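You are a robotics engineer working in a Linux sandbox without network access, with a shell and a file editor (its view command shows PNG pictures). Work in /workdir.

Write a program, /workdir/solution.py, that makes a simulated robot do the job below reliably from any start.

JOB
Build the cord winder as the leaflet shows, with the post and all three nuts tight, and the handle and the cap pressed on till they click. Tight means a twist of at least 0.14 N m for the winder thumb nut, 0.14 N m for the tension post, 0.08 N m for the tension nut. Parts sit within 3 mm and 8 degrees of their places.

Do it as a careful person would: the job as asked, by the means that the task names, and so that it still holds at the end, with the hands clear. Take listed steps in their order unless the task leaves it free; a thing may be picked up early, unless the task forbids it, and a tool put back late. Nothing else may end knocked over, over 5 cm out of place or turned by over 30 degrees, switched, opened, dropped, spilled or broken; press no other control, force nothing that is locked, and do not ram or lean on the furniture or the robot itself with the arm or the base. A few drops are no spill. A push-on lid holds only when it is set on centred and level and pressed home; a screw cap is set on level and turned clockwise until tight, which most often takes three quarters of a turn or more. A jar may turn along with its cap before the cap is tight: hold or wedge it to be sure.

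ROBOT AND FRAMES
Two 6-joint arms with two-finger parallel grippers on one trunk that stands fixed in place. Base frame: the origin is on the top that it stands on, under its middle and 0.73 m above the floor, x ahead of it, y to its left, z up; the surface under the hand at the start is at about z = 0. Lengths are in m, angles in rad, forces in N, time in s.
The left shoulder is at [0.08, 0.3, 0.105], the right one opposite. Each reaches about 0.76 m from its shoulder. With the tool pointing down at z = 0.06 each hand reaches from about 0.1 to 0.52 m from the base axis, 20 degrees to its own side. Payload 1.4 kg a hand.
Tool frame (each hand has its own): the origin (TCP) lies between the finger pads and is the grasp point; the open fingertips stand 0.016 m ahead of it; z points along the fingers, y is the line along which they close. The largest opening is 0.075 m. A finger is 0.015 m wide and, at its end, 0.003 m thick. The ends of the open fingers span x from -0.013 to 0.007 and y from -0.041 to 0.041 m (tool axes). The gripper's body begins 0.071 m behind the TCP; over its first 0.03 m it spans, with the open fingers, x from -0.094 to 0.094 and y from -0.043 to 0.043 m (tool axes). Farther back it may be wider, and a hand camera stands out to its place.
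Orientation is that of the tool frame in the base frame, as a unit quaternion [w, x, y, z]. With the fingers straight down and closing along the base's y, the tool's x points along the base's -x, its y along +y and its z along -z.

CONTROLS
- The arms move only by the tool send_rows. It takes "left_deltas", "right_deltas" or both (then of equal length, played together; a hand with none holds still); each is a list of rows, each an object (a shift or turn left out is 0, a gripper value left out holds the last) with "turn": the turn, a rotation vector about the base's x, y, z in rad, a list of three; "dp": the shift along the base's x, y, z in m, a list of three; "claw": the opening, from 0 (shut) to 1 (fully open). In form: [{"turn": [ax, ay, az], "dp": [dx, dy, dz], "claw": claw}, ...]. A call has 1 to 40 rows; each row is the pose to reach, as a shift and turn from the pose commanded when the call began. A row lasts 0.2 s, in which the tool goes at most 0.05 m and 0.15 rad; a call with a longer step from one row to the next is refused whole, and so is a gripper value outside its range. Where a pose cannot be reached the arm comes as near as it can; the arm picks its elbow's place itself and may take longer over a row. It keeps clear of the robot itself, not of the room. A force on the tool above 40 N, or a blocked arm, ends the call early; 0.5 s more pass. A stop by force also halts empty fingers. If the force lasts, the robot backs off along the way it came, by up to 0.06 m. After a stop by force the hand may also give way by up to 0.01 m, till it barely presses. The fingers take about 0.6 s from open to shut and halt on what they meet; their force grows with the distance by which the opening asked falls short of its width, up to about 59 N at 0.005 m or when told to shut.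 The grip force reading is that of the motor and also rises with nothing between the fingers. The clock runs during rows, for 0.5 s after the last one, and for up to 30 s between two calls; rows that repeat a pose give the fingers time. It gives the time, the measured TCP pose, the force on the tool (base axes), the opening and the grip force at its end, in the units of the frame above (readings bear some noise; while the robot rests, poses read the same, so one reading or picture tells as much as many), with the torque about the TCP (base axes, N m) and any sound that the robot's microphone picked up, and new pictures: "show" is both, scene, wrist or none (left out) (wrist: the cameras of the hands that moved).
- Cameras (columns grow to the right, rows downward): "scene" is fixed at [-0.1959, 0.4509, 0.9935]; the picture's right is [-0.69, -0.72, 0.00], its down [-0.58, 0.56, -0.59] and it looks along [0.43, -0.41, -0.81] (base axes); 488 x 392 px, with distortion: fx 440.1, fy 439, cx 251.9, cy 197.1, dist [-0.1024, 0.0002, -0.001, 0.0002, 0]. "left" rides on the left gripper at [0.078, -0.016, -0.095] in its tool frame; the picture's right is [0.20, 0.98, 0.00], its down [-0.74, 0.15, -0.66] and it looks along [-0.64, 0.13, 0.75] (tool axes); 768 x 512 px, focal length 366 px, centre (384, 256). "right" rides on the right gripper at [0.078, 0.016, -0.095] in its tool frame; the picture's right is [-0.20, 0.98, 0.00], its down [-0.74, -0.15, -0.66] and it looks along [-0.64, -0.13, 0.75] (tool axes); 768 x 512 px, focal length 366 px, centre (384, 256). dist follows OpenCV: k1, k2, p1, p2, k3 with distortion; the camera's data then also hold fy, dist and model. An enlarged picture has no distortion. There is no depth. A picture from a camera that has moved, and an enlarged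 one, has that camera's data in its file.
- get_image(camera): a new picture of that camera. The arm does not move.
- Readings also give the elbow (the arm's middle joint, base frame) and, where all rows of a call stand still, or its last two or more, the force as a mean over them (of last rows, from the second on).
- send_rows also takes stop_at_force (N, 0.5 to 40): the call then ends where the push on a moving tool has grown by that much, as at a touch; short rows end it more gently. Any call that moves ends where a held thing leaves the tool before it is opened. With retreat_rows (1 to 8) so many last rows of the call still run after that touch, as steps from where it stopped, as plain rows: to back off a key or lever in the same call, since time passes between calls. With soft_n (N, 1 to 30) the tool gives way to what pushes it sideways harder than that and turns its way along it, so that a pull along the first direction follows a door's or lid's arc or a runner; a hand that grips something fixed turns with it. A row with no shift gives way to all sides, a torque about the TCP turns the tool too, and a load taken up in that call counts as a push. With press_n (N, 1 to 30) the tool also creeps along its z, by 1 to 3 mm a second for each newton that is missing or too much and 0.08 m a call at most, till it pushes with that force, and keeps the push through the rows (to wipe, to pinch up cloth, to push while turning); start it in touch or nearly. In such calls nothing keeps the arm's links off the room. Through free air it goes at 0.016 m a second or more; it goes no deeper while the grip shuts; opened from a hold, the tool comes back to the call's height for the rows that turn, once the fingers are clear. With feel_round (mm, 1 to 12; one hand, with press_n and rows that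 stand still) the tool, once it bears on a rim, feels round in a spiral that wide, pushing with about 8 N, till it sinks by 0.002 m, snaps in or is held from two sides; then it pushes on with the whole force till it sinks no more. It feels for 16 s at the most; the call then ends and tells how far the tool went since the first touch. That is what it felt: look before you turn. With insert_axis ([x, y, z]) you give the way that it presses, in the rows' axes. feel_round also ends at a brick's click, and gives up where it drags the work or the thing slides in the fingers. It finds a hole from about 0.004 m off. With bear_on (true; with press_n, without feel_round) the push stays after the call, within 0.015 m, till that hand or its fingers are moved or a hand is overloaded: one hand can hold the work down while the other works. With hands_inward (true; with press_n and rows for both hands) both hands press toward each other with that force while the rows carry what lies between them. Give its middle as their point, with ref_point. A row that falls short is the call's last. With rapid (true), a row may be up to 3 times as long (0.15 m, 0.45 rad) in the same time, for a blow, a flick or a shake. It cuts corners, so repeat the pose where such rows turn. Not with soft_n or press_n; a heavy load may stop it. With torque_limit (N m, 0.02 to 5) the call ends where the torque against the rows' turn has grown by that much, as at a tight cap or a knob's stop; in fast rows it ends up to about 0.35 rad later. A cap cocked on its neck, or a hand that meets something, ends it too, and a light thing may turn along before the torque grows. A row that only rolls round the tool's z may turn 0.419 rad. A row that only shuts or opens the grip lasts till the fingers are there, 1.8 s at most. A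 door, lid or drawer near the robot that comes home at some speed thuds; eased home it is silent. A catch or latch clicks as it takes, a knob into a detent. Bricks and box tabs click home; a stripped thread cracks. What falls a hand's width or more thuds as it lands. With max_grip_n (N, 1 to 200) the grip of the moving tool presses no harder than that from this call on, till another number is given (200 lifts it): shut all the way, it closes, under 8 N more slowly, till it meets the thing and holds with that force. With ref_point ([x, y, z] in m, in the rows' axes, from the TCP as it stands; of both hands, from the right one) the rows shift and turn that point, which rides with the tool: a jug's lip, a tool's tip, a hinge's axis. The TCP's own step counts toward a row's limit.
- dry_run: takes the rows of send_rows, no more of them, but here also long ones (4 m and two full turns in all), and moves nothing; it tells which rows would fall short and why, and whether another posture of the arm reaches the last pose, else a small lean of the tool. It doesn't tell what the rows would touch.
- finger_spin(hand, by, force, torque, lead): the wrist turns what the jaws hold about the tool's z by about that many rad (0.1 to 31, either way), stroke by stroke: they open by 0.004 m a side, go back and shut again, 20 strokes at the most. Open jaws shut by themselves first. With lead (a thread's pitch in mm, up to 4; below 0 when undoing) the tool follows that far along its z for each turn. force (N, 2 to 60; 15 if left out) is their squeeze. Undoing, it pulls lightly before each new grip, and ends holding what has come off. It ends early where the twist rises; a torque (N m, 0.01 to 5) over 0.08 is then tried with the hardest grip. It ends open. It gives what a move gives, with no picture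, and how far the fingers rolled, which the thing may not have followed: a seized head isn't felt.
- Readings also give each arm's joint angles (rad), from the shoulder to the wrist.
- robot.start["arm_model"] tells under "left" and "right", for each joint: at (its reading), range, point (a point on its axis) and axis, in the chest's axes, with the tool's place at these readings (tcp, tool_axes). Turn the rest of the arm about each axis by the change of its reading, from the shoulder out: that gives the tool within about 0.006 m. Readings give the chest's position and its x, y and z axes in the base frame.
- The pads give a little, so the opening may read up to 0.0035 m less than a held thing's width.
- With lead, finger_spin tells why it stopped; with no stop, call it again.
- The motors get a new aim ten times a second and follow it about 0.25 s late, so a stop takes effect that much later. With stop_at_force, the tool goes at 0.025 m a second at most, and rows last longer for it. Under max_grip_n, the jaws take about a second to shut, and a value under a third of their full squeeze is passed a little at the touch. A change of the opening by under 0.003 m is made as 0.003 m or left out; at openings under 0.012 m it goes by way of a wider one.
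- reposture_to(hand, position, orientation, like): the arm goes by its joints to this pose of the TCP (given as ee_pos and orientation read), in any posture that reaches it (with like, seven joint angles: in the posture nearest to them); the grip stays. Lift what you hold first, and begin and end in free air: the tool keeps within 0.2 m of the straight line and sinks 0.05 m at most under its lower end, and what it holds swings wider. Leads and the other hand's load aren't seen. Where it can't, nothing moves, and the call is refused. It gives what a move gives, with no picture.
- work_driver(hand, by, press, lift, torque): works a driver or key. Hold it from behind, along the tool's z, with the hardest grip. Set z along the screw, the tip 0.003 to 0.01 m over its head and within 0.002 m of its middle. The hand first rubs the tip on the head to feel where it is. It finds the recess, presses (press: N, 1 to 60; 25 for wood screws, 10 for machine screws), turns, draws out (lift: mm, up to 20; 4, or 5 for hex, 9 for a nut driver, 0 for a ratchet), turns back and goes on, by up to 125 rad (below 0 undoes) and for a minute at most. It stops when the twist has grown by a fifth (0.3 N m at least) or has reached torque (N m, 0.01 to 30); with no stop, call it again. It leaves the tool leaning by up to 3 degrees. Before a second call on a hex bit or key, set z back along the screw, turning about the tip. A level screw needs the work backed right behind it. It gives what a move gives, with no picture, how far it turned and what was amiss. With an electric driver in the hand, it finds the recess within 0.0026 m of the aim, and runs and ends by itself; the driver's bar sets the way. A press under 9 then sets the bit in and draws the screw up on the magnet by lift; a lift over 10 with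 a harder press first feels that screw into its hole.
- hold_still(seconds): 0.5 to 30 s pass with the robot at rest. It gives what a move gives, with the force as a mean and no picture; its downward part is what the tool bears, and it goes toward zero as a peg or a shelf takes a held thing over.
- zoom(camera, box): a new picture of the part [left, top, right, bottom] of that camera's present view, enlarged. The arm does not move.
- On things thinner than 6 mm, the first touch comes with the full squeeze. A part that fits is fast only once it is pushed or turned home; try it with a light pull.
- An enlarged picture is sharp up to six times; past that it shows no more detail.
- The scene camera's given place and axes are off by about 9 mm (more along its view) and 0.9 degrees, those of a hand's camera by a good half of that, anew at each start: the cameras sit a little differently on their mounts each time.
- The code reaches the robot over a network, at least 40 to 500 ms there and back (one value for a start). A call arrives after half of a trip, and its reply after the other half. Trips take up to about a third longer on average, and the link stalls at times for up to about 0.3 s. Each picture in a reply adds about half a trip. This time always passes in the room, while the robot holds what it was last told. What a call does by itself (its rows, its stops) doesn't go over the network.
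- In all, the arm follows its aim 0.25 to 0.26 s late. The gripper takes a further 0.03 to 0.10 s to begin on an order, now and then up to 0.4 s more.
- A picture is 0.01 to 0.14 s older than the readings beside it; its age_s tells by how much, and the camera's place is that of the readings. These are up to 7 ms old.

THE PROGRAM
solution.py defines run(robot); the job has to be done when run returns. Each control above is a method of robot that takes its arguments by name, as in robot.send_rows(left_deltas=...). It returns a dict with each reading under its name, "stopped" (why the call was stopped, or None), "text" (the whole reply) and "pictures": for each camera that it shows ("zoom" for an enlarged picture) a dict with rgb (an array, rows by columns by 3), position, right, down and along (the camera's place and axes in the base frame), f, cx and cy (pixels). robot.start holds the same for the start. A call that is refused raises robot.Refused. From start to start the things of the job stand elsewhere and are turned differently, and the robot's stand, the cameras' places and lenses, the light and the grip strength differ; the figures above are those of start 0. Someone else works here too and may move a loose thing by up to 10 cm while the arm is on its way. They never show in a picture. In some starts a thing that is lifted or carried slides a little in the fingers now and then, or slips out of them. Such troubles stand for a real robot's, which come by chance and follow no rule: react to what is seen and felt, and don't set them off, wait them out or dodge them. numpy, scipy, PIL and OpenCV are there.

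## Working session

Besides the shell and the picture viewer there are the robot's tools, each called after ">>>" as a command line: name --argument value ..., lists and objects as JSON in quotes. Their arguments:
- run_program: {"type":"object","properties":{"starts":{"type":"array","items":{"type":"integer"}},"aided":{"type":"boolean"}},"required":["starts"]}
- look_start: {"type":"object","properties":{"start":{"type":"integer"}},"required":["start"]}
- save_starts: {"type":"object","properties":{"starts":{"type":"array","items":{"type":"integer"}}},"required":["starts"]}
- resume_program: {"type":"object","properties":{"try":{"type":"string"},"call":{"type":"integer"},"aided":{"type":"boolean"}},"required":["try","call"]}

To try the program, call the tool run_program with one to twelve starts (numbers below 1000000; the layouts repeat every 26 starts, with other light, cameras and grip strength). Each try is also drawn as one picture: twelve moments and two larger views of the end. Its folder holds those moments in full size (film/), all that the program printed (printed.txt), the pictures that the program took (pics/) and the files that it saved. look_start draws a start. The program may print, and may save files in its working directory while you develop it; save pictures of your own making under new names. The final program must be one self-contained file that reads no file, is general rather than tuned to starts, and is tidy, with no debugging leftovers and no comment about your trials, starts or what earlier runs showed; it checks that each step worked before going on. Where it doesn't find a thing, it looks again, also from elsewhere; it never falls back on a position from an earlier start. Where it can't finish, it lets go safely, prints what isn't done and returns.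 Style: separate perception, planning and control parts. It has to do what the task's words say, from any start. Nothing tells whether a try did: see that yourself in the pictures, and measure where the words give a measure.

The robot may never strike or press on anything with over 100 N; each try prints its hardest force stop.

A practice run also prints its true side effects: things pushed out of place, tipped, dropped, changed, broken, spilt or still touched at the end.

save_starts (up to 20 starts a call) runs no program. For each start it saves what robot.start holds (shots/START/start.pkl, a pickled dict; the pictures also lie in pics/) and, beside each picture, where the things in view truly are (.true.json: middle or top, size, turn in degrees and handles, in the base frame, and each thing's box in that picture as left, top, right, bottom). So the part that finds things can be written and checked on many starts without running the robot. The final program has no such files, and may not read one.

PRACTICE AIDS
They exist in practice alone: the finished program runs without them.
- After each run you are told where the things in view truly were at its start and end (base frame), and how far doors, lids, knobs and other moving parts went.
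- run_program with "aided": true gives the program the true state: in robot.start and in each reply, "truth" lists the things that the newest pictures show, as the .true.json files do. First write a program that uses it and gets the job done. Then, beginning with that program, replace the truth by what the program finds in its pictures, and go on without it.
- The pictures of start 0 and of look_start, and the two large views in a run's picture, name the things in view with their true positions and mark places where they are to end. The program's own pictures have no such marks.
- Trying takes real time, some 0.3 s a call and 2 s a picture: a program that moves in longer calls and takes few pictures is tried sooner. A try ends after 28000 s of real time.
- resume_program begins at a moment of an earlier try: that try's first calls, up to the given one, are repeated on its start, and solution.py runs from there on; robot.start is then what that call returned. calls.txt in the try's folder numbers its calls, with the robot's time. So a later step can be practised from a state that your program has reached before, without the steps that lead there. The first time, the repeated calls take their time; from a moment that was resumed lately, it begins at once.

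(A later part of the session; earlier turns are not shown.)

```bash
cd /workdir && cat src/g_planning.py
```

```text
# ======================================================================================
# Planning: free space, routes, grasps and places
# ======================================================================================

LEANS = np.array([0, 8, 16, 24, 30, 33, 36, 40, 45, 50, 56, -8, -16, -24, -32, -37, -41, -45, -52]) * DEG
CLEAR_SIGHT = unit([0, -0.38, 1])  # in a hand camera's axes: midway between the fingertips and the picture's edge


class Room:
    """The table and everything that is known to stand on it."""

    HORIZON = 30 * MM

    def __init__(self, things=()):
        self.things = list(things)

    def without(self, *things):
        return Room(thing for thing in self.things if thing not in things)

    def of_shape(self, *meshes):
        return [thing for thing in self.things if thing.mesh in meshes]

    def put(self, mesh, *poses):
        """Let the things of one shape be those at the given poses."""
        self.things = [thing for thing in self.things if thing.mesh is not mesh] + [Thing(mesh, T) for T in poses]

    def gaps(self, centres, radii, horizon):
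        """The gap between each sphere and the nearest thing, as far as a horizon."""
        gaps, radii = np.full(len(centres), horizon), np.broadcast_to(radii, len(centres))
        squares = np.einsum("ij,ij->i", centres, centres)
        for thing in self.things:
            middle, reach = thing.middle, thing.mesh.size + horizon
            near = np.flatnonzero(squares - 2 * np.einsum("ij,j->i", centres, middle) + middle @ middle < (radii + reach) ** 2)
            if len(near):
                distances = thing.mesh.distance(apply(inv(thing.pose), centres[near])) - radii[near]
                gaps[near] = np.minimum(gaps[near], distances)
        return gaps

    def gaps_of(self, spheres):
        """For each set of spheres (x, y, z, radius), the least gap to a thing."""
        return self.gaps(spheres[..., :3].reshape(-1, 3), spheres[..., 3].ravel(), self.HORIZON).reshape(spheres.shape[:-1]).min(-1)

    def clearance(self, spheres):
        """The same, counting the table too."""
        return np.minimum(self.gaps_of(spheres), (spheres[..., 2] - spheres[..., 3]).min(-1))

    def fills(self, part):
        """Whether things take up much of the place of a part."""
        return np.mean(self.gaps(apply(part.pose, part.kind.skin[:, :3]), 0.0, MM) < -1.5 * MM) > 0.3


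TRUNK = Room([Thing(TRUNK_FOOT, np.eye(4)), Thing(POLE, pose(18 * MM * EX, rot(-18 * DEG * EY)))])


def placed_spheres(poses, spheres):
    centres = apply_each(poses, spheres[:, :3])
    return np.concatenate([centres, np.broadcast_to(spheres[:, 3:], (*centres.shape[:-1], 1))], -1)


def backed_off(hand, lift, draw=0.0):
    """A hand's pose raised by lift and drawn back along its fingers."""
    return shifted(hand, lift * EZ - draw * hand[..., :3, 2])


class Body:
    """One arm in the room, with its fingers at some gap and perhaps a load, given as spheres in the hand's frame."""

    LEVERS = np.array([0.45, 0.45, 0.4, 0.25, 0.2, 0.14])
    FOLDS = np.array([[-0.2, 0.12, -0.12, 0.0], [-0.62, 0.42, -0.1, 0.0]])
    MARGIN, JOINT_MARGIN = 16 * MM, 0.04
    # The leeways that a route keeps, the most careful first, and how they have to grow with the distance from its ends.
    LEEWAYS, GROWTH = np.array([[16, 90, 10], [16, 16, 10], [4, 4, 2]]) * MM, np.array([0.15, 0.6, 0.15])

    def __init__(self, arm, room, gap, load=None):
        self.arm, self.room = arm, room
        self.spheres = hand_spheres(gap) if load is None else np.vstack([hand_spheres(gap), load])

    def spheres_at(self, links, hand):
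        spheres = [placed_spheres(links[..., i, :, :], group) for i, group in ARM_SPHERES.items()]
        return np.concatenate([*spheres, placed_spheres(hand, self.spheres)], -2)

    def gaps(self, q):
        """The gap to things and the height over the table. The robot also keeps the arm, as it reads it, off its trunk."""
        spheres, kinematics = self.spheres_at(self.arm.links(q), self.arm.hand(q)), self.arm.kinematics
        gaps = self.room.gaps_of(spheres)
        if np.any(np.abs(q[..., 0]) > 1.1):
            read = self.spheres_at(kinematics.links(q), kinematics.forward(q))
            gaps = np.minimum(gaps, np.where((off := TRUNK.gaps_of(read)) < Room.HORIZON, off - 7 * MM, off))
        return gaps, (spheres[..., 2] - spheres[..., 3]).min(-1)

    def clearance(self, q):
        return np.minimum(*self.gaps(q))

    def leeways(self, q):
        """The gap to things, the height over the table and the distance from the arm's own limits."""
        return np.stack([*self.gaps(q), self.arm.kinematics.margin(q) / 4], -1)

    def reaches(self, q):
        return self.arm.kinematics.margin(q) > self.JOINT_MARGIN

    def approach_cost(self, hands, lift, draw=0.0, needed=0.0):
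        """What it costs to come to each of the hand's poses, along the fingers by draw and then down by lift.

        It is infinite where it cannot be done."""
        way = [backed_off(hands, height) for height in (0, *np.arange(6 * MM, lift, 12 * MM), lift)]
        way += [backed_off(hands, lift, share * draw) for share in (0.5, 1) if draw]
        q = self.arm.solve(np.stack(way, 1))
        margins = self.arm.kinematics.margin(q).min(1)
        costs, able = np.full(len(hands), np.inf), margins > self.JOINT_MARGIN
        if able.any():
            able[able] = self.clearance(q[able, 0]) > needed
        if able.any():
            gaps = self.clearance(q[able, 1:]).min(1)
            tight = np.maximum(1 - gaps / (7 * MM), 0)
            costs[able] = np.where(gaps > needed, 0.1 / margins[able] + 4 * tight ** 2, np.inf)
        return costs

    def distances(self, these, those):
        return np.linalg.norm((these[:, None] - those) * self.LEVERS, axis=-1)

    def between(self, a, b):
        return np.linspace(a, b, int(np.linalg.norm((b - a) * self.LEVERS) / (12 * MM)) + 3)[1:-1]

    def shaft(self, q):
        """A posture and those straight above it, as far as the hand can rise without coming nearer to anything."""
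        shaft, least = [q], min(self.clearance(q) - 1.5 * MM, self.MARGIN)
        for top in self.arm.solve(np.array([shifted(self.arm.hand(q), lift * MM * EZ) for lift in (25, 50, 75, 110)])):
            if not self.reaches(top) or self.clearance(np.vstack([self.between(q, top), top])).min() < least:
                break
            shaft.append(top)
        return np.array(shaft)

    def stopovers(self, shaft, count):
        """Postures by which to leave a shaft: with the shoulder raised, with the arm folded, and some by chance."""
        top = shaft[-1]
        reach = max(np.linalg.norm((self.arm.hand(top)[:3, 3] - self.arm.kinematics.origin)[:2]), 0.2)
        raised = [top - np.eye(6)[1] * lift * MM / reach for lift in (45, 100, 170)]
        folded = [top + share * np.r_[0, fold - top[1:5], 0] for fold, share in zip(self.FOLDS[[0, 0, 1]], (0.45, 1, 1))]
        chance = np.random.default_rng(0).normal(0, [0.25, 0.2, 0.2, 0.3, 0.3, 0.7], (count, 6))
        return np.vstack([raised, folded, folded[-1] * (np.arange(6) < 5), np.resize([top, *raised, *folded], chance.shape) + chance])

    def route(self, start, goal, thorough=True):
        """Joint angles to pass through, the goal included, or None."""
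        shafts = [self.shaft(q) for q in (start, goal)]
        stages = [(self.LEEWAYS[0], 0)] + [(leeways, 14) for leeways in self.LEEWAYS if thorough]
        return next(filter(None, (self.connect(shafts, *stage) for stage in stages)), None)

    def connect(self, shafts, wanted, count):
        """The shortest route from the foot of one shaft to that of the other which keeps the wanted leeways, or None."""
        ends, goal = np.vstack(shafts), len(shafts[0])
        floors = self.leeways(ends) - 1.5 * MM

        def is_clear(q):
            needed = (floors + self.distances(q, ends)[..., None] * self.GROWTH).min(1)
            return (self.leeways(q) >= np.minimum(needed, wanted)).all(1)

        @functools.cache
        def is_open(a, b):
            q = self.between(nodes[a], nodes[b])
            in_shaft = a == 0 and b < goal or b == goal and goal < a < len(ends)
            return in_shaft or all(is_clear(batch).all() for batch in (q[::4], q))

        nodes = np.vstack([self.stopovers(shaft, count) for shaft in shafts])
        nodes = np.vstack([ends, nodes[is_clear(nodes)]])
        lengths = self.distances(nodes, nodes) + 30 * MM
        while (onward := dijkstra(lengths, indices=goal, return_predecessors=True)[1])[0] >= 0:
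            path = [0]
            while path[-1] != goal:
                path.append(onward[path[-1]])
            closed = next((leg for leg in zip(path, path[1:]) if not is_open(*leg)), None)
            if closed is None:
                return list(nodes[path[1:]])
            lengths[closed] = lengths[closed[::-1]] = np.inf
        return None


class Grasp:
    """A pose of the hand in a part's frame, and the width of the part between the fingers."""

    PAD, THIN = np.array([0, 0, 10 * MM]), 6 * MM
    ROOM_TO_TAKE, ROOM_TO_LEAVE, OVER_GROUND = (13 * MM, 7 * MM), 6 * MM, 1.5 * MM

    def __init__(self, kind, hand, width, cost=0.0):
        self.kind, self.hand, self.width, self.cost = kind, hand, width, cost

    @property
    def lean(self):
        """The angle between the fingers and the part's downward axis."""
        return np.pi - tilt_of(self.hand)

    @property
    def span(self):
        """The gap that open fingers need; more than the width where they stand askew to the part."""
        return self.width + 22 * MM * (abs(self.hand[2, 1]) > 0.2)

    @property
    def load(self):
        return placed_spheres(inv(self.hand), self.kind.skin)

    @property
    def key(self):
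        """The same for grasps that differ only by a turn that the part allows."""
        rows = self.hand[:3] if self.kind.sides else self.hand[2]
        return (self.width, *np.round(rows * [15, 15, 15, 300]).ravel())

    @classmethod
    def centred(cls, hand):
        """The hand's pose once the fingers have brought the part's axis midway between them."""
        pad = apply(hand, cls.PAD)
        hand = turned(hand, swing_between(hand[:3, 1], hand[:3, 1] * [1, 1, 0]), pad)
        return shifted(hand, -(pad @ hand[:3, 1]) * hand[:3, 1])

    def closed(self, hand=None):
        """The grasp once the fingers have closed from this or another pose."""
        return Grasp(self.kind, self.centred(self.hand if hand is None else hand), self.width, self.cost)


def closing_directions(part, waist, awkward):
    R = part.pose[:3, :3]
    if part.kind.sides:
        directions = [R @ heading(angle * DEG) for angle in part.kind.sides[waist]]
        return [d for d in directions if abs(d[2]) < 0.5]
    level = np.cross(R[:, 2], EZ)
    if np.linalg.norm(level) > 0.55:
        rolls = [0, 18, -18, 30, -30, 42, -42][:7 if part.kind.waists[waist, 0] < Grasp.THIN / 2 else 3]
        variants = lattice([0, 30, -30], rolls) * DEG if awkward else [(0, 0)]
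        return [rot(skew * EZ) @ rot(roll * R[:, 2]) @ unit(sign * level) for sign in (1, -1) for skew, roll in variants]
    directions = [unit(np.cross(R[:, 2], heading(angle))) for angle in full_circle(24)]
    return [d for d in directions if abs(d[2]) < 0.3]


def grasps_of(part, ground=0.0, awkward=False):
    """The ways in which the fingers fit round a part as it lies over a ground; the awkward ones turn it as they close."""
    kind, T, grasps = part.kind, part.pose, []
    back, rise = inv(T), T[2, 2]
    for waist, (radius, low, high) in enumerate(kind.waists):
        if 2 * radius < Grasp.THIN and not awkward:
            continue
        heights = [low + 6 * MM] if rise > 0.8 else [high - 6 * MM] if rise < -0.8 else np.linspace(low + 5 * MM, high - 3 * MM, 3)
        if kind.reversible and abs(rise) < 0.8:
            heights = [*heights[::2], *(kind.height - heights[::2])]
        for closing in closing_directions(part, waist, awkward):
            down = -T[:3, 2] * np.sign(rise) if abs(rise) > 0.8 else unit(closing * closing[2] - EZ)
            for lean in LEANS:
                along = rot(closing * lean) @ down
                R = np.c_[np.cross(closing, along), closing, along]
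                for height in heights:
                    hand = back @ pose(apply(T, height * EZ) - R @ Grasp.PAD, R)
                    if rise > 0.6:
                        hand = shifted(hand, max(low - apply(hand, FINGER_TIP)[:, 2].min(), 0) * EZ)
                    lowest = apply(T @ hand, FINGER_TIP)[:, 2].min() - abs(closing[2]) * (radius + 8 * MM)
                    hand = shifted(hand, max(ground + Grasp.OVER_GROUND - lowest, 0) * back[:3, 2])
                    cost = 2.0 * waist + (lean / (50 * DEG)) ** 2 + 6 * abs(closing[2]) + 4 * abs(hand[2, 1])
                    grasps.append(Grasp(kind, hand, 2 * radius, cost))
    return grasps


def room_below(part, grasp, gap, ground):
    """How far open fingers could sink from a grasp before they meet the ground or a ledge of the part."""
    tips = apply(part.pose @ grasp.hand, np.vstack([FINGER_TIP + sign * (gap / 2 + 1.5 * MM) * EY for sign in (1, -1)]))
    depths = [depth for depth in np.arange(0, 6, 0.5) * MM if part.mesh.distance(apply(inv(part.pose), tips - depth * EZ)).min() < 0]
    return min([tips[:, 2].min() - ground, *depths])


class Taking:
    """A grasp that an arm can come down on, with the gap to which it opens."""

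    LIFT, DRAW = 15 * MM, 23 * MM

    def __init__(self, arm, grasp, gap, cost):
        self.arm, self.grasp, self.gap, self.cost = arm, grasp, gap, cost


def takings_of(arm, room, part, grasps, leeway=0.0):
    """The grasps that the arm can make even if it is off to any side by a leeway, the cheapest first."""
    found, others = [], room.without(part)
    offsets = np.array([pose(leeway * heading(angle)) for angle in full_circle(6)])
    for span in {grasp.span for grasp in grasps}:
        waiting = [grasp for grasp in grasps if grasp.span == span]
        for extra, spare in enumerate(Grasp.ROOM_TO_TAKE):
            if not waiting:
                break
            gap = min(span + spare, FULL_OPENING)
            hands = part.pose @ np.array([grasp.hand for grasp in waiting])
            costs = Body(arm, others, gap).approach_cost(hands, Taking.LIFT, Taking.DRAW)
            for i in np.flatnonzero(costs < np.inf):
                if (part.mesh.distance(apply(waiting[i].hand, hand_spheres(gap)[:, :3])).min() < 1.5 * MM
                        or others.clearance(placed_spheres(hands[i], hand_spheres(waiting[i].width))) < -MM
                        or leeway and others.gaps_of(placed_spheres(offsets @ hands[i], hand_spheres(gap))).min() < 0):
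                    costs[i] = np.inf
            found += [Taking(arm, g, gap, g.cost + cost + 1.5 * extra) for g, cost in zip(waiting, costs) if cost < np.inf]
            waiting = [g for g, cost in zip(waiting, costs) if cost > 2]
    return sorted(found, key=lambda taking: taking.cost)


def shove_along(arm, room, part, ground, way):
    """The place behind a part, as a Taking, from which the shut fingers can slide it along a way; or None."""
    leans, rolls = lattice([0, 14, 26, 34, 38, 42, 46, 50, 54], np.arange(-105, 106, 15)).T * DEG
    hands = upright(0, 0, 0, azimuth(part.middle - arm.kinematics.origin)) @ hinged(twist(EY), -leans) @ hinged(twist(EZ), rolls)
    hands = hands @ pose(rotation=Kinematics.TOOL[:3, :3])
    spheres, forward = hand_spheres(0.0), unit(way)
    tips = placed_spheres(hands, spheres[spheres[:, 2] > 14 * MM])
    hands[:, :3, 3] = [*part.middle[:2], ground + Grasp.OVER_GROUND] - np.c_[tips[..., :2].mean(1), (tips[..., 2] - tips[..., 3]).min(1)]
    for _ in range(40):
        hands[Room([part]).gaps_of(placed_spheres(hands, spheres)) < 4 * MM, :3, 3] -= 2.5 * MM * forward
    costs = Body(arm, room, 0.0).approach_cost(hands, Taking.LIFT, Taking.DRAW) + 3 * leans + 1 - np.abs(hands[:, :3, 1] @ forward)
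    body = Body(arm, room.without(part), 0.0)
    for i in np.argsort(costs)[:np.isfinite(costs).sum()]:
        q = arm.solve(np.array([shifted(hands[i], share * way) for share in np.linspace(0, 1.1, 12)]))
        if body.reaches(q).all() and body.clearance(q).min() > -0.5 * MM:
            return Taking(arm, Grasp(part.kind, inv(part.pose) @ hands[i], 0.0), 0.0, costs[i])
    return None


class Goal:
    """Poses in which a part may be left, each with a cost, and the lift from which it has to come down on them."""

    def __init__(self, poses, costs, lift):
        self.poses, self.costs, self.lift = poses, np.broadcast_to(costs, len(poses)), lift

    def best(self, arm, room, grasp, needed=0.0):
        """The cost and the pose of the best way to leave a part so held, with a gap that is needed to other things."""
        hands = self.poses @ grasp.hand
        leans = np.pi - tilt_of(hands)
        costs = np.where(leans < 65 * DEG, self.costs + 2 * (leans / (50 * DEG)) ** 2, np.inf)
        body, least, best = Body(arm, room, grasp.width + Grasp.ROOM_TO_LEAVE), np.inf, None
        for batch in np.array_split(np.argsort(costs), len(costs) // 60 + 1):
            batch = batch[costs[batch] < least]
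            if len(batch):
                totals = costs[batch] + body.approach_cost(hands[batch], self.lift, needed=needed)
                if totals.min() < least:
                    least, best = totals.min(), self.poses[batch[totals.argmin()]]
        return least, best


def strains_at(arms, spots):
    """How hard it is for each of the arms to work at each of the spots."""
    return np.array([((np.linalg.norm((spots - arm.kinematics.origin)[:, :2], axis=1) - 0.31) / 0.14) ** 4 for arm in arms])


def ways_to_ease(room, arms, part):
    """The level shifts by which a part is free to slide to a roomier or nearer place, the best first."""
    ways = np.array([[0, 0, 0], *(length * MM * heading(angle) for angle in full_circle(24) for length in (25, 45, 65, 85))])
    poses = np.array([[shifted(part.pose, share * way) for share in np.linspace(0, 1, 12)] for way in ways])
    gaps = room.gaps_of(placed_spheres(poses, part.kind.skin))
    rolling = (1 - np.abs(unit(ways) @ part.pose[:3, 2])) * (abs(part.pose[2, 2]) < 0.5)
    around = room.gaps(part.middle + ways, 0.0, 70 * MM)
    costs = strains_at(arms, part.middle + ways).min(0) + 10 * (1 - around / (70 * MM)) ** 2
    good = (gaps.min(1) > min(gaps[0, 0], 2 * MM) - 1.5 * MM) & (costs < costs[0] - 0.5)
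    return ways[good][np.argsort((costs + 2 * rolling)[good])]


def free_spots(room, ground, arms, part, count=8):
    """Roomy places within the outline of ground points that one of the arms reaches with ease, and their costs."""
    faces = ConvexHull(ground[:, :2]).equations
    spots = lattice(np.arange(0.1, 0.62, 0.02), np.arange(-0.56, 0.57, 0.02), [8 * MM])
    spots = spots[(spots[:, :2] @ faces[:, :2].T + faces[:, 2]).max(1) < 0]
    gaps = room.gaps(spots, np.linalg.norm(part.mesh.vertices[:, :2], axis=1).max(), 70 * MM)
    costs = np.where(gaps > 14 * MM, (1 - gaps / (70 * MM)) ** 2 * 6, np.inf) + np.linalg.norm(spots - part.middle, axis=1)
    strains = strains_at(arms, spots)
    costs, chosen = costs + np.min(strains, 0), []
    ranks = costs + 2.0 * (np.max(strains, 0) > 1.5)
    while len(chosen) < count and ranks.min() < 14:
        chosen.append((spots[ranks.argmin()] * [1, 1, 0], costs[ranks.argmin()]))
        distances = np.linalg.norm(spots - spots[ranks.argmin()], axis=1)
        ranks = np.where(distances < 0.05, np.inf, ranks + 1.5 * (distances < 0.15))
    return chosen


class Layover:
    """Places on the table where a part can be left, no further from upright than it is, each with a cost."""

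    TURNS, LIFT = hinged(twist(EZ), full_circle(12)), 35 * MM

    def __init__(self, part, spots, shaky=False):
        self.kind = kind = part.kind
        most = max(tilt_of(part.pose), min(tilt_of(rest) for rest in kind.rests if not self.is_shaky(rest))) + 25 * DEG
        self.rests = [self.settled(kind, rest) for rest in kind.rests if tilt_of(rest) < most and (shaky or not self.is_shaky(rest))]
        self.places = np.array([shifted(self.TURNS, spot) for spot, _ in spots]).reshape(-1, 4, 4)
        self.costs = [np.repeat([cost + 12 * self.is_shaky(rest) for _, cost in spots], len(self.TURNS)) for rest in self.rests]

    def is_shaky(self, rest):
        return not self.kind.stands and abs(rest[2, 2]) > 0.9

    @staticmethod
    def settled(kind, T):
        """The pose on the table with its middle over the origin and, if the part is round, its axis leaning toward x."""
        if not kind.sides:
            T = turned(T, -azimuth(T[:3, 2]) * EZ)
        return kind.grounded(shifted(T, -apply(T, kind.mesh.centre)), 0.0)

    def look_ahead(self, rooms, goal_for):
        """Add to each place what it costs to take the part on from there; rooms holds the room of each arm."""
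        for rest, costs in zip(self.rests, self.costs):
            grasps = {grasp.key: grasp for grasp in grasps_of(Thing(self.kind.mesh, rest, self.kind))}.values()
            grasps = [g for g in grasps if Room().clearance(placed_spheres(rest @ g.hand, hand_spheres(g.width))) > MM]
            onward = np.full(len(costs), np.inf)
            for arm, room in rooms.items():
                ways = [(g.cost + goal_for(g).best(arm, room, g)[0], g) for g in grasps]
                for cost, g in sorted((way for way in ways if way[0] < np.inf), key=lambda way: way[0])[:10]:
                    body = Body(arm, room, min(g.width + Grasp.ROOM_TO_TAKE[0], FULL_OPENING))
                    onward = np.minimum(onward, cost + body.approach_cost(self.places @ rest @ g.hand, Taking.LIFT, Taking.DRAW, MM))
            onward = onward.reshape(-1, len(self.TURNS))
            if abs(rest[2, 2]) > 0.98 and not self.kind.sides:
                onward[:] = onward.min(1, keepdims=True)
            costs += (onward + sum(np.isinf(np.roll(onward, step, 1)) for step in (1, -1))).ravel()
        return self

    def goal_for(self, grasp):
        """The poses for a part so held: in a rest, or so near it that it drops into it."""
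        kind, closing, poses, totals = self.kind, grasp.hand[:3, 1], [np.eye(4)[None]], [[np.inf]]
        for rest, costs in zip(self.rests, self.costs):
            tilts = [tilt_of(rest), np.pi - tilt_of(rest)][:1 + kind.reversible]
            downs = [-rest[2, :3]] if kind.sides else [rot(unit(closing * [1, 1, 0]) * sign * tilt) @ -EZ for tilt in tilts
                                                       for sign in ((1, -1) if np.sin(tilt) > 0.1 else (1,))]
            for down in downs:
                lean = angle_between(down, grasp.hand[:3, 2])
                slacks = (0, 4, -4, 8, -8) if lean > 35 * DEG and not self.is_shaky(rest) else (0,)
                for slack in slacks if abs(down @ closing) < 0.2 and lean < 60 * DEG else ():
                    T = pose(rotation=rot(swing_between(rot(closing * slack * DEG) @ down, -EZ)))
                    if angle_between(T[:3, :3] @ grasp.hand[:3, 2], -EZ) < min(lean + 1e-3, 54 * DEG):
                        poses.append(self.places @ self.settled(kind, T))
                        totals.append(costs + (slack / 5) ** 2)
        return Goal(np.concatenate(poses), np.concatenate(totals), self.LIFT)


def plan_transfer(rooms, takings, goal_for):
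    """The cheapest of the takings, counting the way to leave the part; goal_for gives the Goal for a grasp."""
    best, least, known = None, np.inf, {}
    for taking in takings:
        if taking.cost >= least:
            break
        held = taking.grasp.closed()
        key = taking.arm.side, held.key
        if key not in known:
            known[key] = goal_for(held).best(taking.arm, rooms[taking.arm], held)[0]
        if taking.cost + known[key] < least:
            best, least = taking, taking.cost + known[key]
    return least, best


def plan_fetching(rooms, part, takings, goal_for, spots):
    """The first move on the way to a goal: a taking, and the layover on the table that it leads to, if one is needed."""
    plans, layover = [], None
    for moves in range(1, 5):
        cost, taking = plan_transfer(rooms, takings, goal_for)
        plans.append((cost + 2 * moves, taking, layover))
        if min(plan[0] for plan in plans) < 7 + 6 * moves or not takings or not spots or moves == 4:
            break
        layover = Layover(part, spots, shaky=True).look_ahead(rooms, goal_for)
        goal_for = layover.goal_for
    DEV.cost = min(plan[0] for plan in plans)  #DEV
    return min(plans, key=lambda plan: plan[0])[1:]


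def random_postures(arm, count=28000):
    """Joint angles with the hand well over the table and its camera looking down."""
    low, high = [-2.0, -0.7, -0.85, -1.7, -0.9, -1.95], [2.0, 1.15, 0.8, -0.08, 0.9, 1.95]
    q = np.random.default_rng(1).uniform(low, high, (count, 6))
    hands = np.concatenate([arm.hand(batch) for batch in np.array_split(q, 20)])
    return q[(hands[:, 2, 3] > 0.09) & (hands[:, 2, 3] < 0.42) & ((hands @ arm.mount)[:, 2, 2] < -0.45)]


def sharpness(view, q, points):
    """For each posture and point, the pixels to a millimetre of table; zero where the hand's camera would not see it."""
    cameras = view.arm.camera(q)
    seen = apply_each(inv(cameras), points)
    pixels = view.picture.project(seen)
    u, v = np.clip(pixels, 0, view.picture.bounds[1]).astype(int).transpose(2, 0, 1)
    clear = view.picture.contains(pixels, 20) & (seen[..., 2] > 0.05) & ~view.hand_mask(view.picture, 16)[v, u]
    distances = np.linalg.norm(seen, axis=-1)
    steepness = (cameras[:, None, 2, 3] - points[:, 2]) / distances
    return clear * (steepness > 0.45) * view.picture.f * MM / distances * np.sqrt(np.abs(steepness))


def viewing_postures(body, start, point, radius, avoid=(), axis=None):
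    """Joint angles that give a near, slanting and unhindered view of a point, the best first.

    avoid: directions not to look from. axis: a level direction along which to look, if it can be done."""
    arm = body.arm
    lean, side, roll, distances = lattice([-0.5, -0.25, 0, 0.25, 0.5, 0.8], [-0.6, -0.3, 0, 0.3, 0.6], np.linspace(-1.9, 1.9, 9),
                                          [0.19, 0.23, 0.28, 0.35]).T
    hands = upright(*point, azimuth(point - arm.kinematics.origin)) @ hinged(twist(EY), -lean) @ hinged(twist(EX), side)
    hands = hands @ hinged(twist(EZ), roll) @ pose(rotation=Kinematics.TOOL[:3, :3])
    targets = apply(arm.mount, CLEAR_SIGHT * distances[:, None])
    hands[:, :3, 3] -= np.einsum("nij,nj->ni", hands[:, :3, :3], targets)
    q = arm.solve(hands)
    able = body.reaches(q) & (hands[:, 2, 3] > 0.08)
    q, distances, directions = q[able], distances[able], unit((hands[able] @ arm.mount)[:, :3, 3] - point)
    costs = (np.arccos(directions[:, 2]) / (38 * DEG) - 1) ** 2 * 3 + 8 * np.abs(distances - 4.2 * radius)
    costs += np.linalg.norm((q - start) * Body.LEVERS, axis=1)
    for direction in avoid:
        costs += 4 * np.maximum(directions @ direction - 0.5, 0)
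    if axis is not None:
        costs += 8 * np.maximum(0.55 - np.abs(directions @ axis), 0)
    lines = point + directions[:, None] * np.linspace(radius + 12 * MM, 0.17, 12)[:, None]
    gaps = body.room.gaps(lines.reshape(-1, 3), 0.0, Room.HORIZON).reshape(-1, 12).min(1)
    return q[np.argsort(costs + 3 * np.maximum(1 - gaps / min(radius, 15 * MM), 0))]


def screwing_arcs(body, hand, axis, needed):
    """The unbroken ranges of turns about a vertical axis through which the hand can go, each as lowest and highest."""
    turns = np.arange(-6.3, 6.3, 0.05)
    q = body.arm.solve(hinged(twist(EZ, axis), turns) @ hand)
    free = body.arm.kinematics.margin(q) > 0.05
    free[free] = body.clearance(q[free]) > needed
    return [(turns[span][0], turns[span][-1]) for span, in ndimage.find_objects(ndimage.label(free)[0])]


def arc_nearest(arcs, least=40 * DEG):
    """Of the arcs that are not shorter than least, the one nearest to no turn at all, or None."""
    return min((arc for arc in arcs if arc[1] - arc[0] > least), key=lambda arc: max(arc[0], -arc[1]), default=None)


def first_reachable(body, start, postures):
    """The route to the first of the postures that is clear of everything and can be got to, or None."""
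    clear = []
    for batch in np.array_split(postures, len(postures) // 60 + 1):
        if len(batch) and len(clear) < 8:
            clear += list(batch[(body.clearance(batch) > Body.MARGIN + 4 * MM) & body.reaches(batch)])
    tries = [(q, False) for q in clear[:8]] + [(q, True) for q in clear[:1]]
    return next(filter(None, (body.route(start, *goal) for goal in tries)), None)
```

```bash
cd /workdir && cat src/k_job.py
```

```text
# ======================================================================================
# The job
# ======================================================================================

class Step:
    """One part of the leaflet and its place on the plate, or on the crank wheel where x is None (lengths in mm).

    gates: the heights over its place at which it has to find a way in.
    tooth: the turn in degrees by which to feel for teeth at the last gate. keyed: it has to line up with the pinion's flats.
    twist: the torque in N m that makes it tight. snaps: it is pressed on till it clicks.
    end: the height over its place to which the hand leads it before it is fastened or let go."""

    def __init__(self, name, kind, x, z, gates, tooth=0, keyed=False, twist=0.0, snaps=False, flipped=False, end=-3):
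        self.name, self.kind, self.on_crank, self.keyed, self.twist, self.snaps = name, kind, x is None, keyed, twist, snaps
        self.place = pose(np.array([PIN_X if x is None else x, 0, z]) * MM) @ (kind.flip if flipped else np.eye(4))
        self.gates, self.tooth, self.fastens, self.end = np.array(gates) * MM, tooth * DEG, bool(twist or snaps), end * MM


STEPS = [Step("reel pinion", PINION, REEL_X, 16, [80.4, 71.5]),
         Step("idler gear", IDLER, IDLER_X, 16, [26.4, 19.5, 9.4], tooth=4),
         Step("crank wheel", CRANK, CRANK_X, 16, [48, 39.5, 9.4], tooth=3),
         Step("crank handle", HANDLE, None, 38, [24], snaps=True, end=5),
         Step("idler cap", CAP, IDLER_X, 36.8, [6.2], snaps=True),
         Step("thumb nut on the crank wheel", THUMB_NUT, CRANK_X, 55, [9.8], twist=0.14, end=2),
         Step("drive flange", DRIVE_FLANGE, REEL_X, 29.5, [66.9, 56.5], keyed=True, end=7),
         Step("reel core", CORE, REEL_X, 35.3, [61.1, 5.6]),
         Step("top flange", TOP_FLANGE, REEL_X, 73, [23.4, 13, 5.7]),
         Step("thumb nut on the reel", THUMB_NUT, REEL_X, 87, [10.2], twist=0.14, end=2),
         Step("tension post", POST, POST_X, 5.9, [8.4], twist=0.14, end=1),
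         Step("lower tension disc", DISC, POST_X, 46.7, [25.6], end=1.5),
         Step("upper tension disc", DISC, POST_X, 51.4, [24.6], flipped=True, end=1.5),
         Step("tension spring", SPRING, POST_X, 52.4, [23.6], end=1),
         Step("cord guide", GUIDE, SLOT_X, 2, [12]),
         Step("tension nut", TENSION_NUT, POST_X, 66, [11.1], twist=0.08, end=3)]


class Handling:
    """Finds loose parts and gets them into a hand in the right way."""

    def __init__(self, rig, survey):
        self.rig, self.room, self.survey = rig, rig.room, survey
        self.misses, self.efforts, self.failures = [], collections.Counter(), collections.Counter()

    def rooms(self, part):
        return {arm.model: self.rig.room_of(arm).without(part) for arm in self.rig.arms.values()}

    def leeway(self, part):
        """The room that the fingers need beside a part; it grows while attempts to take the part fail."""
        return 1.5 * MM * min(self.failures[part], 3)

    def takings(self, part, awkward=False):
        grasps = grasps_of(part, ground_of(part, self.room.things), awkward)
        found = [taking for arm, room in self.rooms(part).items() for taking in takings_of(arm, room, part, grasps, self.leeway(part))]
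        for missed in (hand for hand in self.misses if np.linalg.norm(hand[:3, 3] - part.middle) < part.mesh.size + 15 * MM):
            for taking in found:
                taking.cost += 4 * np.exp(5 * (np.trace(missed[:3, :3].T @ (part.pose @ taking.grasp.hand)[:3, :3]) - 3))
        return sorted(found, key=lambda taking: taking.cost)

    def take(self, part, taking):
        """Take a part; a way of taking it that fails is avoided afterwards."""
        self.misses.append(part.pose @ taking.grasp.hand)
        self.failures[part] += 1
        hold = Hold.take(self.rig, part, taking)
        self.misses.pop()
        self.failures[part] = self.efforts[part] = 0
        return hold

    def spots(self, part):
        ground = np.argwhere(grown(self.survey.tabletop, -12)) * SEARCH_GRID.pitch + SEARCH_GRID.corner
        return free_spots(self.room.without(part), ground, list(self.rooms(part)), part)

    def find(self, kind, upright=1.0):
        """A loose part of a kind, freshly looked at; one with its z as upright as given is preferred."""
        for _ in range(5):
            if kind in self.survey.missing() and (kind is DISC or not self.survey.loose(kind)):
                self.survey.search([kind], self.survey.last_known.get(kind))
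            parts = self.survey.loose(kind)
            if not parts:
                break
            part = min(parts, key=lambda part: -part.pose[2, 2] * upright)
            self.efforts[part] += 1
            if self.efforts[part] == 5:
                self.survey.question(part)
            elif self.survey.inspect(part):
                return part
        raise Trouble(f"the {kind.name} cannot be found")

    def plan(self, part, goal_for):
        """The first taking on a part's way to a goal, or None, and the layover to which it leads, if any."""
        for awkward in (False, True):
            taking, layover = plan_fetching(self.rooms(part), part, self.takings(part, awkward), goal_for, self.spots(part))
            if taking:
                return taking, layover
        return None, None

    def fetch(self, step, goal_for):
        """Take the step's part so that it can be brought to its goal, first turning it or making room if need be."""
        for _ in range(8):
            part = self.find(step.kind, step.place[2, 2])
            if self.failures[part] > 3 and self.failures.pop(part) and self.shove(part, False):
                continue
            taking, layover = self.plan(part, goal_for)
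            DEV.say(' plan %.1f' % DEV.cost, taking and (taking.arm.side, round(taking.grasp.lean / DEG)), 'layover' if layover else '')  #DEV
            if taking is None:
                self.make_room(part, goal_for)
                continue
            hold = self.take(part, taking)
            if layover is None:
                return hold
            hold.set_down(layover.goal_for(hold.grasp))
        raise Trouble(f"the {step.kind.name} cannot be brought the right way up")

    def make_room(self, part, goal_for):
        """Make a part easier to take, by moving a neighbour aside or by sliding the part itself."""
        neighbours = sorted((other for other in self.survey.loose() if other is not part and other.kind is not DISC),
                            key=lambda other: np.linalg.norm(other.middle - part.middle) - other.mesh.size)[:4]
        if self.clear_for(lambda: self.plan(part, goal_for)[0], neighbours):
            return
        for suffices in (True, False):
            if self.shove(part, suffices) or self.clear_for(functools.partial(self.plan_shove, part, suffices), neighbours):
                return
        if not self.failures.pop(part, 0):
            raise Trouble(f"the {part.kind.name} cannot be taken as it lies")

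    def clear_for(self, planner, neighbours):
        """Move one of some parts aside if the planner then finds a plan. Tells whether one was moved."""
        things = self.room.things
        for group in [[other] for other in neighbours] + [neighbours]:
            self.room.things = [thing for thing in things if thing not in group]
            helps = planner()
            self.room.things = things
            if helps and (any(self.set_aside(other) for other in group) or any(self.shove(other, False) for other in group)):
                return True
        return False

    def set_aside(self, part):
        """Move a part to a roomy place. Tells whether that could be done, or the part has gone by itself."""
        if not self.survey.inspect(part):
            return True
        layover = Layover(part, self.spots(part))
        for awkward in (False, True):
            taking = plan_transfer(self.rooms(part), self.takings(part, awkward), layover.goal_for)[1]
            if taking:
                DEV.say(' aside', part.kind.name, taking.arm.side, round(taking.grasp.lean / DEG))  #DEV
                hold = self.take(part, taking)
                hold.set_down(layover.goal_for(hold.grasp))
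                return True
        return False

    def plan_shove(self, part, suffices):
        """The taking behind a part and a way to slide it to a handier place, or None; suffices: it can be taken there."""
        rooms, ground = self.rooms(part), ground_of(part, self.room.things)
        if holders_near(self.room.things, part.kind, part.middle, 7 * MM):
            return None
        grasps = grasps_of(part, ground)
        for way in ways_to_ease(self.room.without(part), list(rooms), part):
            moved = Thing(part.mesh, shifted(part.pose, way), part.kind)
            if suffices and sum(len(takings_of(arm, room, moved, grasps, self.leeway(part))) for arm, room in rooms.items()) < 3:
                continue
            shoves = [shove_along(arm, Room([*room.things, part]), part, ground, way) for arm, room in rooms.items()]
            if any(shoves) and self.survey.tabletop[SEARCH_GRID.index(moved.middle)]:
                return min(filter(None, shoves), key=lambda taking: taking.cost), way
        return None

    def shove(self, part, suffices):
        """Slide a part to a handier place. Tells whether there was a way to."""
        plan = self.plan_shove(part, suffices)
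        if plan:
            DEV.say(' shove', part.kind.name, plan[0].arm.side, plan[1] * 1e3, 180 - tilt_of(part.pose @ plan[0].grasp.hand) / DEG)  #DEV
            Hold.shove(self.rig, part, *plan)
        return plan is not None

    def put_away(self, hold):
        """Leave a part that is in a hand at a roomy place or where it was taken; if that keeps failing, under the hand."""
        self.failures[hold.part] += 1
        if self.failures[hold.part] > 3:
            hold.lower()
            return
        lying = Thing(hold.part.mesh, hold.kind.flip, hold.kind)
        goal = Layover(lying, self.spots(hold.part)).goal_for(hold.grasp)
        hold.set_down(Goal(np.concatenate([goal.poses, hold.origin[None]]), np.r_[goal.costs, 20], goal.lift))


class Job:
    """Builds the winder step by step."""

    def __init__(self, robot):
        self.rig = Rig(robot)
        self.room, self.survey, self.handling = self.rig.room, None, None
        self.placed, self.fastened, self.done = {}, set(), []
        self.key_offsets = itertools.cycle(np.array([0, 30, 10, 40, -10, 20]) * DEG)

    def take_stock(self):
        """Find everything."""
        if self.survey is None:
            self.survey = Survey(self.rig, *self.rig.get_bearings())
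            self.handling = Handling(self.rig, self.survey)
            for board in self.room.of_shape(BOARD):
                self.rig.calibrate(self.rig.nearest(board.middle), BOARD, 4)
        self.survey.search(KIT)
        self.room.put(LOW_THINGS)
        DEV.surveyed(self)  #DEV
        return True

    def persist(self, action, tries):
        """Repeat an action till it tells that it is done, recovering from troubles. Tells whether it came to that."""
        for _ in range(tries):
            try:
                self.recover()
                if action():
                    return True
            except (Trouble, *DEGENERATE) as trouble:
                isinstance(trouble, Trouble) or DEV.say('PRINT CRASH ' + traceback.format_exc())  #DEV
                print("Trying again, as", trouble)
                self.rig.troubled = True
        return False

    def recover(self):
        """After a trouble, get the working hand empty and clear, and each arm's command known."""
        hold, arm = self.rig.hold, self.rig.working
        if hold and hold.part in self.survey.mounted:
            hold.let_go(30 * MM)
        elif hold and hold.is_held():
            hold.arm.withdraw(20 * MM)
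            self.handling.put_away(hold)
        elif hold:
            hold.part.pose, self.rig.hold = hold.pose, None
            self.survey.forget(hold.part)
        if self.rig.troubled and arm:
            arm.relax()
            arm.set_gap(min(arm.gap + 8 * MM * (arm.gap < self.rig.NARROW or arm.squeezing), FULL_OPENING))
            with contextlib.suppress(Trouble):
                arm.withdraw(30 * MM)
        self.rig.troubled = False
        for arm in self.rig.arms.values():
            if arm.adrift:
                self.rig.use(arm)
                self.rig.park(arm)

    def clear_plate(self):
        """Move one loose part off the plate. Tells whether none is left that could be moved."""
        self.survey.track_down()
        plate = Room(self.room.of_shape(PLATE))
        for part in self.survey.loose():
            over = apply(part.pose, part.kind.skin[:, :3]) * [1, 1, 0] + 5 * MM * EZ
            if plate.gaps(over, 0.0, 10 * MM).min() < -4 * MM and self.handling.set_aside(part):
                return False
        return True

    def build(self):
        for step in STEPS:
            DEV.step(self, step)  #DEV
            self.persist(self.clear_plate, 8)
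            if not self.persist(functools.partial(self.advance, step), 18):
                return
            self.done.append(step)

    def rest(self):
        if self.rig.working:
            self.rig.park(self.rig.working)
        return True

    def finish(self):
        """Let go, park the arms and tell what is not done."""
        self.persist(self.rest, 7)
        left = [step.name for step in STEPS if step not in self.done]
        print("Not done: " + ", ".join(left) if left else "The cord winder is built.")

    def built_in(self, kind):
        return next(part for part in self.placed.values() if part.kind is kind)

    def seat_of(self, step):
        return (self.built_in(CRANK).pose if step.on_crank else self.rig.calibration.plate) @ step.place

    def goal_of(self, step, grasp):
        """The ways to put a step's part, so held, in its place; one to be pressed or screwed is best held from above."""
        kind = step.kind
        turns = np.pi + np.arange(-75, 76, 7.5) * DEG if kind is CRANK else np.array([0, np.pi]) if kind is GUIDE else full_circle(24)
        costs = 3 * np.abs(turns - np.pi) * (kind is CRANK) + 2.0 * (step.fastens and grasp.lean > 10 * DEG)
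        seat = self.seat_of(step) @ (kind.flip if kind.reversible and grasp.lean > 90 * DEG else np.eye(4))
        return Goal(spun(seat, turns), costs if grasp.width > Grasp.THIN else np.inf, step.gates[0] + 10 * MM)

    def mount(self, step, part):
        """Take a part to be on the step's spindle. Gives the part."""
        self.placed[step] = part
        self.survey.mounted.add(part)
        self.fastened.discard(step)
        return part

    def advance(self, step):
        """Bring a step's part one stage on: onto its spindle, down to its seat, or fast. Tells whether it is built in."""
        if step not in self.placed and self.survey.lost_near(step.kind, self.seat_of(step)[:3, 3]):
            self.room.things.append(self.mount(step, Thing(step.kind.mesh, self.seat_of(step), step.kind)))
        height = self.check(step) if step in self.placed else None
        if height is not None and height < 2.5 * MM and (step in self.fastened or not step.fastens):
            return True
        hold, seat = self.put_on(step) if height is None else self.retake(step, height)
        for gate in step.gates[1:]:
            if height is None or gate < height + 3 * MM:
                seat = hold.lead_through(seat, gate, step.tooth * (gate == step.gates[-1]))
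            if seat is None:
                raise Trouble(f"the {step.name} does not go down")
        if step.keyed:
            flats = azimuth(self.built_in(PINION).pose[:3, 0]) + next(self.key_offsets)
            hold.line_up(shifted(seat, step.end * EZ), flats, step.kind.period)
            DEV.keyed(hold, flats)  #DEV
        elif height is not None or step.gates[-1] - 7 * MM > step.end:
            hold.glide(shifted(seat, step.end * EZ), 5 * MM)
        left = hold.pose
        if step.fastens and hold.grasp.lean < 12 * DEG:
            if hold.press_home() if step.snaps else Screwing(hold, seat, step.twist).run():
                self.fastened.add(step)
            left = seat
        hold.let_go(max(30 * MM, step.gates[0] - 12 * MM), left)
        return False

    def sight_seat(self, step, arm, view, load=()):
        """The motion that takes a step's seat from where it is thought to be to where a view shows it."""
        shift, before = self.rig.misplacement(view, load), self.seat_of(step)
        if step.on_crank or step.keyed and load:
            wheel = self.built_in(CRANK if step.on_crank else PINION)
            picture = arm.enlarged(view, wheel.middle, wheel.mesh.size + 10 * MM)
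            fit = fit_seated(view, picture, wheel.kind, shift @ wheel.pose, [*self.room.without(wheel).things, *load])
            DEV.say('  wheel', fit.support, fit.visible, difference(view.camera @ fit.pose, shift @ wheel.pose) * DEV.U6)  #DEV
            if fit.support > 0.35:
                seen = view.camera @ fit.pose
                wheel.pose = upright(*wheel.pose[:3, 3], azimuth((inv(shift) @ seen)[:3, 0]))
                if step.on_crank:
                    return shifted(shift, (apply(seen, step.place[:3, 3]) - apply(shift, before[:3, 3])) * [1, 1, 0])
        return shift

    def put_on(self, step):
        """Fetch the step's part and lead it past its first gate. Gives the hold and the seat as the hand finds it."""
        hold = self.handling.fetch(step, functools.partial(self.goal_of, step))
        self.rig.listen()
        for _ in range(4):
            goal = self.goal_of(step, hold.grasp)
            turn = inv(self.seat_of(step)) @ hold.carry_over(goal)
            view, planned = hold.look(), self.seat_of(step) @ turn
            seat = self.sight_seat(step, hold.arm, view, [Thing(hold.part.mesh, hold.pose, hold.kind)]) @ planned
            DEV.hover(hold, seat, planned)  #DEV
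            if tilt_of(hold.pose @ inv(seat)) > 8 * DEG:
                continue
            if step.kind is POST:
                hold.gauge(view, shifted(seat, (PLATE_TOP * MM - step.place[2, 3]) * EZ + 9 * MM * self.rig.calibration.plate[:3, 0]))
            found = hold.lead_through(seat, step.gates[0])
            if found is not None and not (step.kind.tips and hold.has_tipped()):
                self.mount(step, hold.part)
                return hold, found
            hold.arm.withdraw(goal.lift - hold.height_over(seat))
        raise Trouble(f"the {step.name} does not go on")

    def retake(self, step, height):
        """Grip a part that is on its spindle at a height over its seat; a part to be fastened is gripped from above."""
        part = self.placed[step]
        ground = part.kind.bottom(part.pose) - 5 * MM * (part.kind is DISC)
        grasps = [grasp for grasp in grasps_of(part, ground) if grasp.lean < 10 * DEG or not step.fastens]
        takings = [taking for arm, room in self.handling.rooms(part).items() for taking in takings_of(arm, room, part, grasps)]
        if not takings:
            raise Trouble(f"the {step.name} cannot be gripped where it is")
        taking = min(takings, key=lambda taking: taking.cost + 3 * taking.grasp.lean + strains_at([taking.arm], part.middle[None]).item())
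        arm = self.rig.arms[taking.arm.side]
        part.pose = self.sight_seat(step, arm, Hold.hover(self.rig, arm, part, taking)) @ part.pose
        Hold.come_down(arm, part, taking.grasp)
        return Hold.close(self.rig, arm, part, taking.grasp), shifted(part.pose, -height * EZ)

    def check(self, step):
        """How high over its seat a placed part is seen to be; None if it is not there after all."""
        part, avoid, best = self.placed[step], [], None
        rises = np.unique(np.round(np.r_[0, 4 * MM, 8 * MM, step.gates[1:], step.gates[0] - 4 * MM], 3))
        for attempt in range(3):
            arm = self.rig.working
            near = arm and not attempt and np.linalg.norm(arm.hand[:3, 3] - part.middle) < 0.13
            arm, view = (arm, self.rig.look(arm)) if near else self.rig.look_at(part.middle, part.mesh.size, avoid)
            avoid.append(unit(view.camera[:3, 3] - part.middle))
            seat = self.seat_of(step)
            seat = turned(seat, (azimuth(part.pose[:3, 0]) - azimuth(seat[:3, 0])) * EZ)
            shown = self.sight_seat(step, arm, view) @ seat
            picture = arm.enlarged(view, part.middle, part.mesh.size + 12 * MM + 0.5 * rises[-1])
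            others = self.room.without(part).things
            fit = fit_seated(view, picture, step.kind, shown, others, rises)
            seen = Thing(part.mesh, view.camera @ fit.pose, part.kind)
            miss = difference(seen.pose, shown)
            DEV.checked(view, step, fit, miss, shown)  #DEV
            if fit.visible > 0.25 and np.linalg.norm(miss[:2]) < 3.5 * MM and Scan(view).has_colour(seen, others):
                best = max(best or (0,), (fit.support, miss[2], miss[5]))
                if fit.support > 0.4 and miss[2] < 2.5 * MM or fit.support > 0.5 and step.fastens and step not in self.fastened:
                    break
        if best is None or best[0] < 0.3:
            self.survey.forget(self.placed.pop(step))
            return None
        _, height, turn = best
        seat = self.seat_of(step)
        seat = turned(seat, (azimuth(part.pose[:3, 0]) - azimuth(seat[:3, 0]) + turn * (not step.keyed)) * EZ)
        part.pose = shifted(seat, height * (height > 2.5 * MM) * EZ)
        return height


def run(robot):
    job = Job(robot)
    DEV.job = job  #DEV
    if job.persist(job.take_stock, 5):
        job.build()
    job.finish()
```

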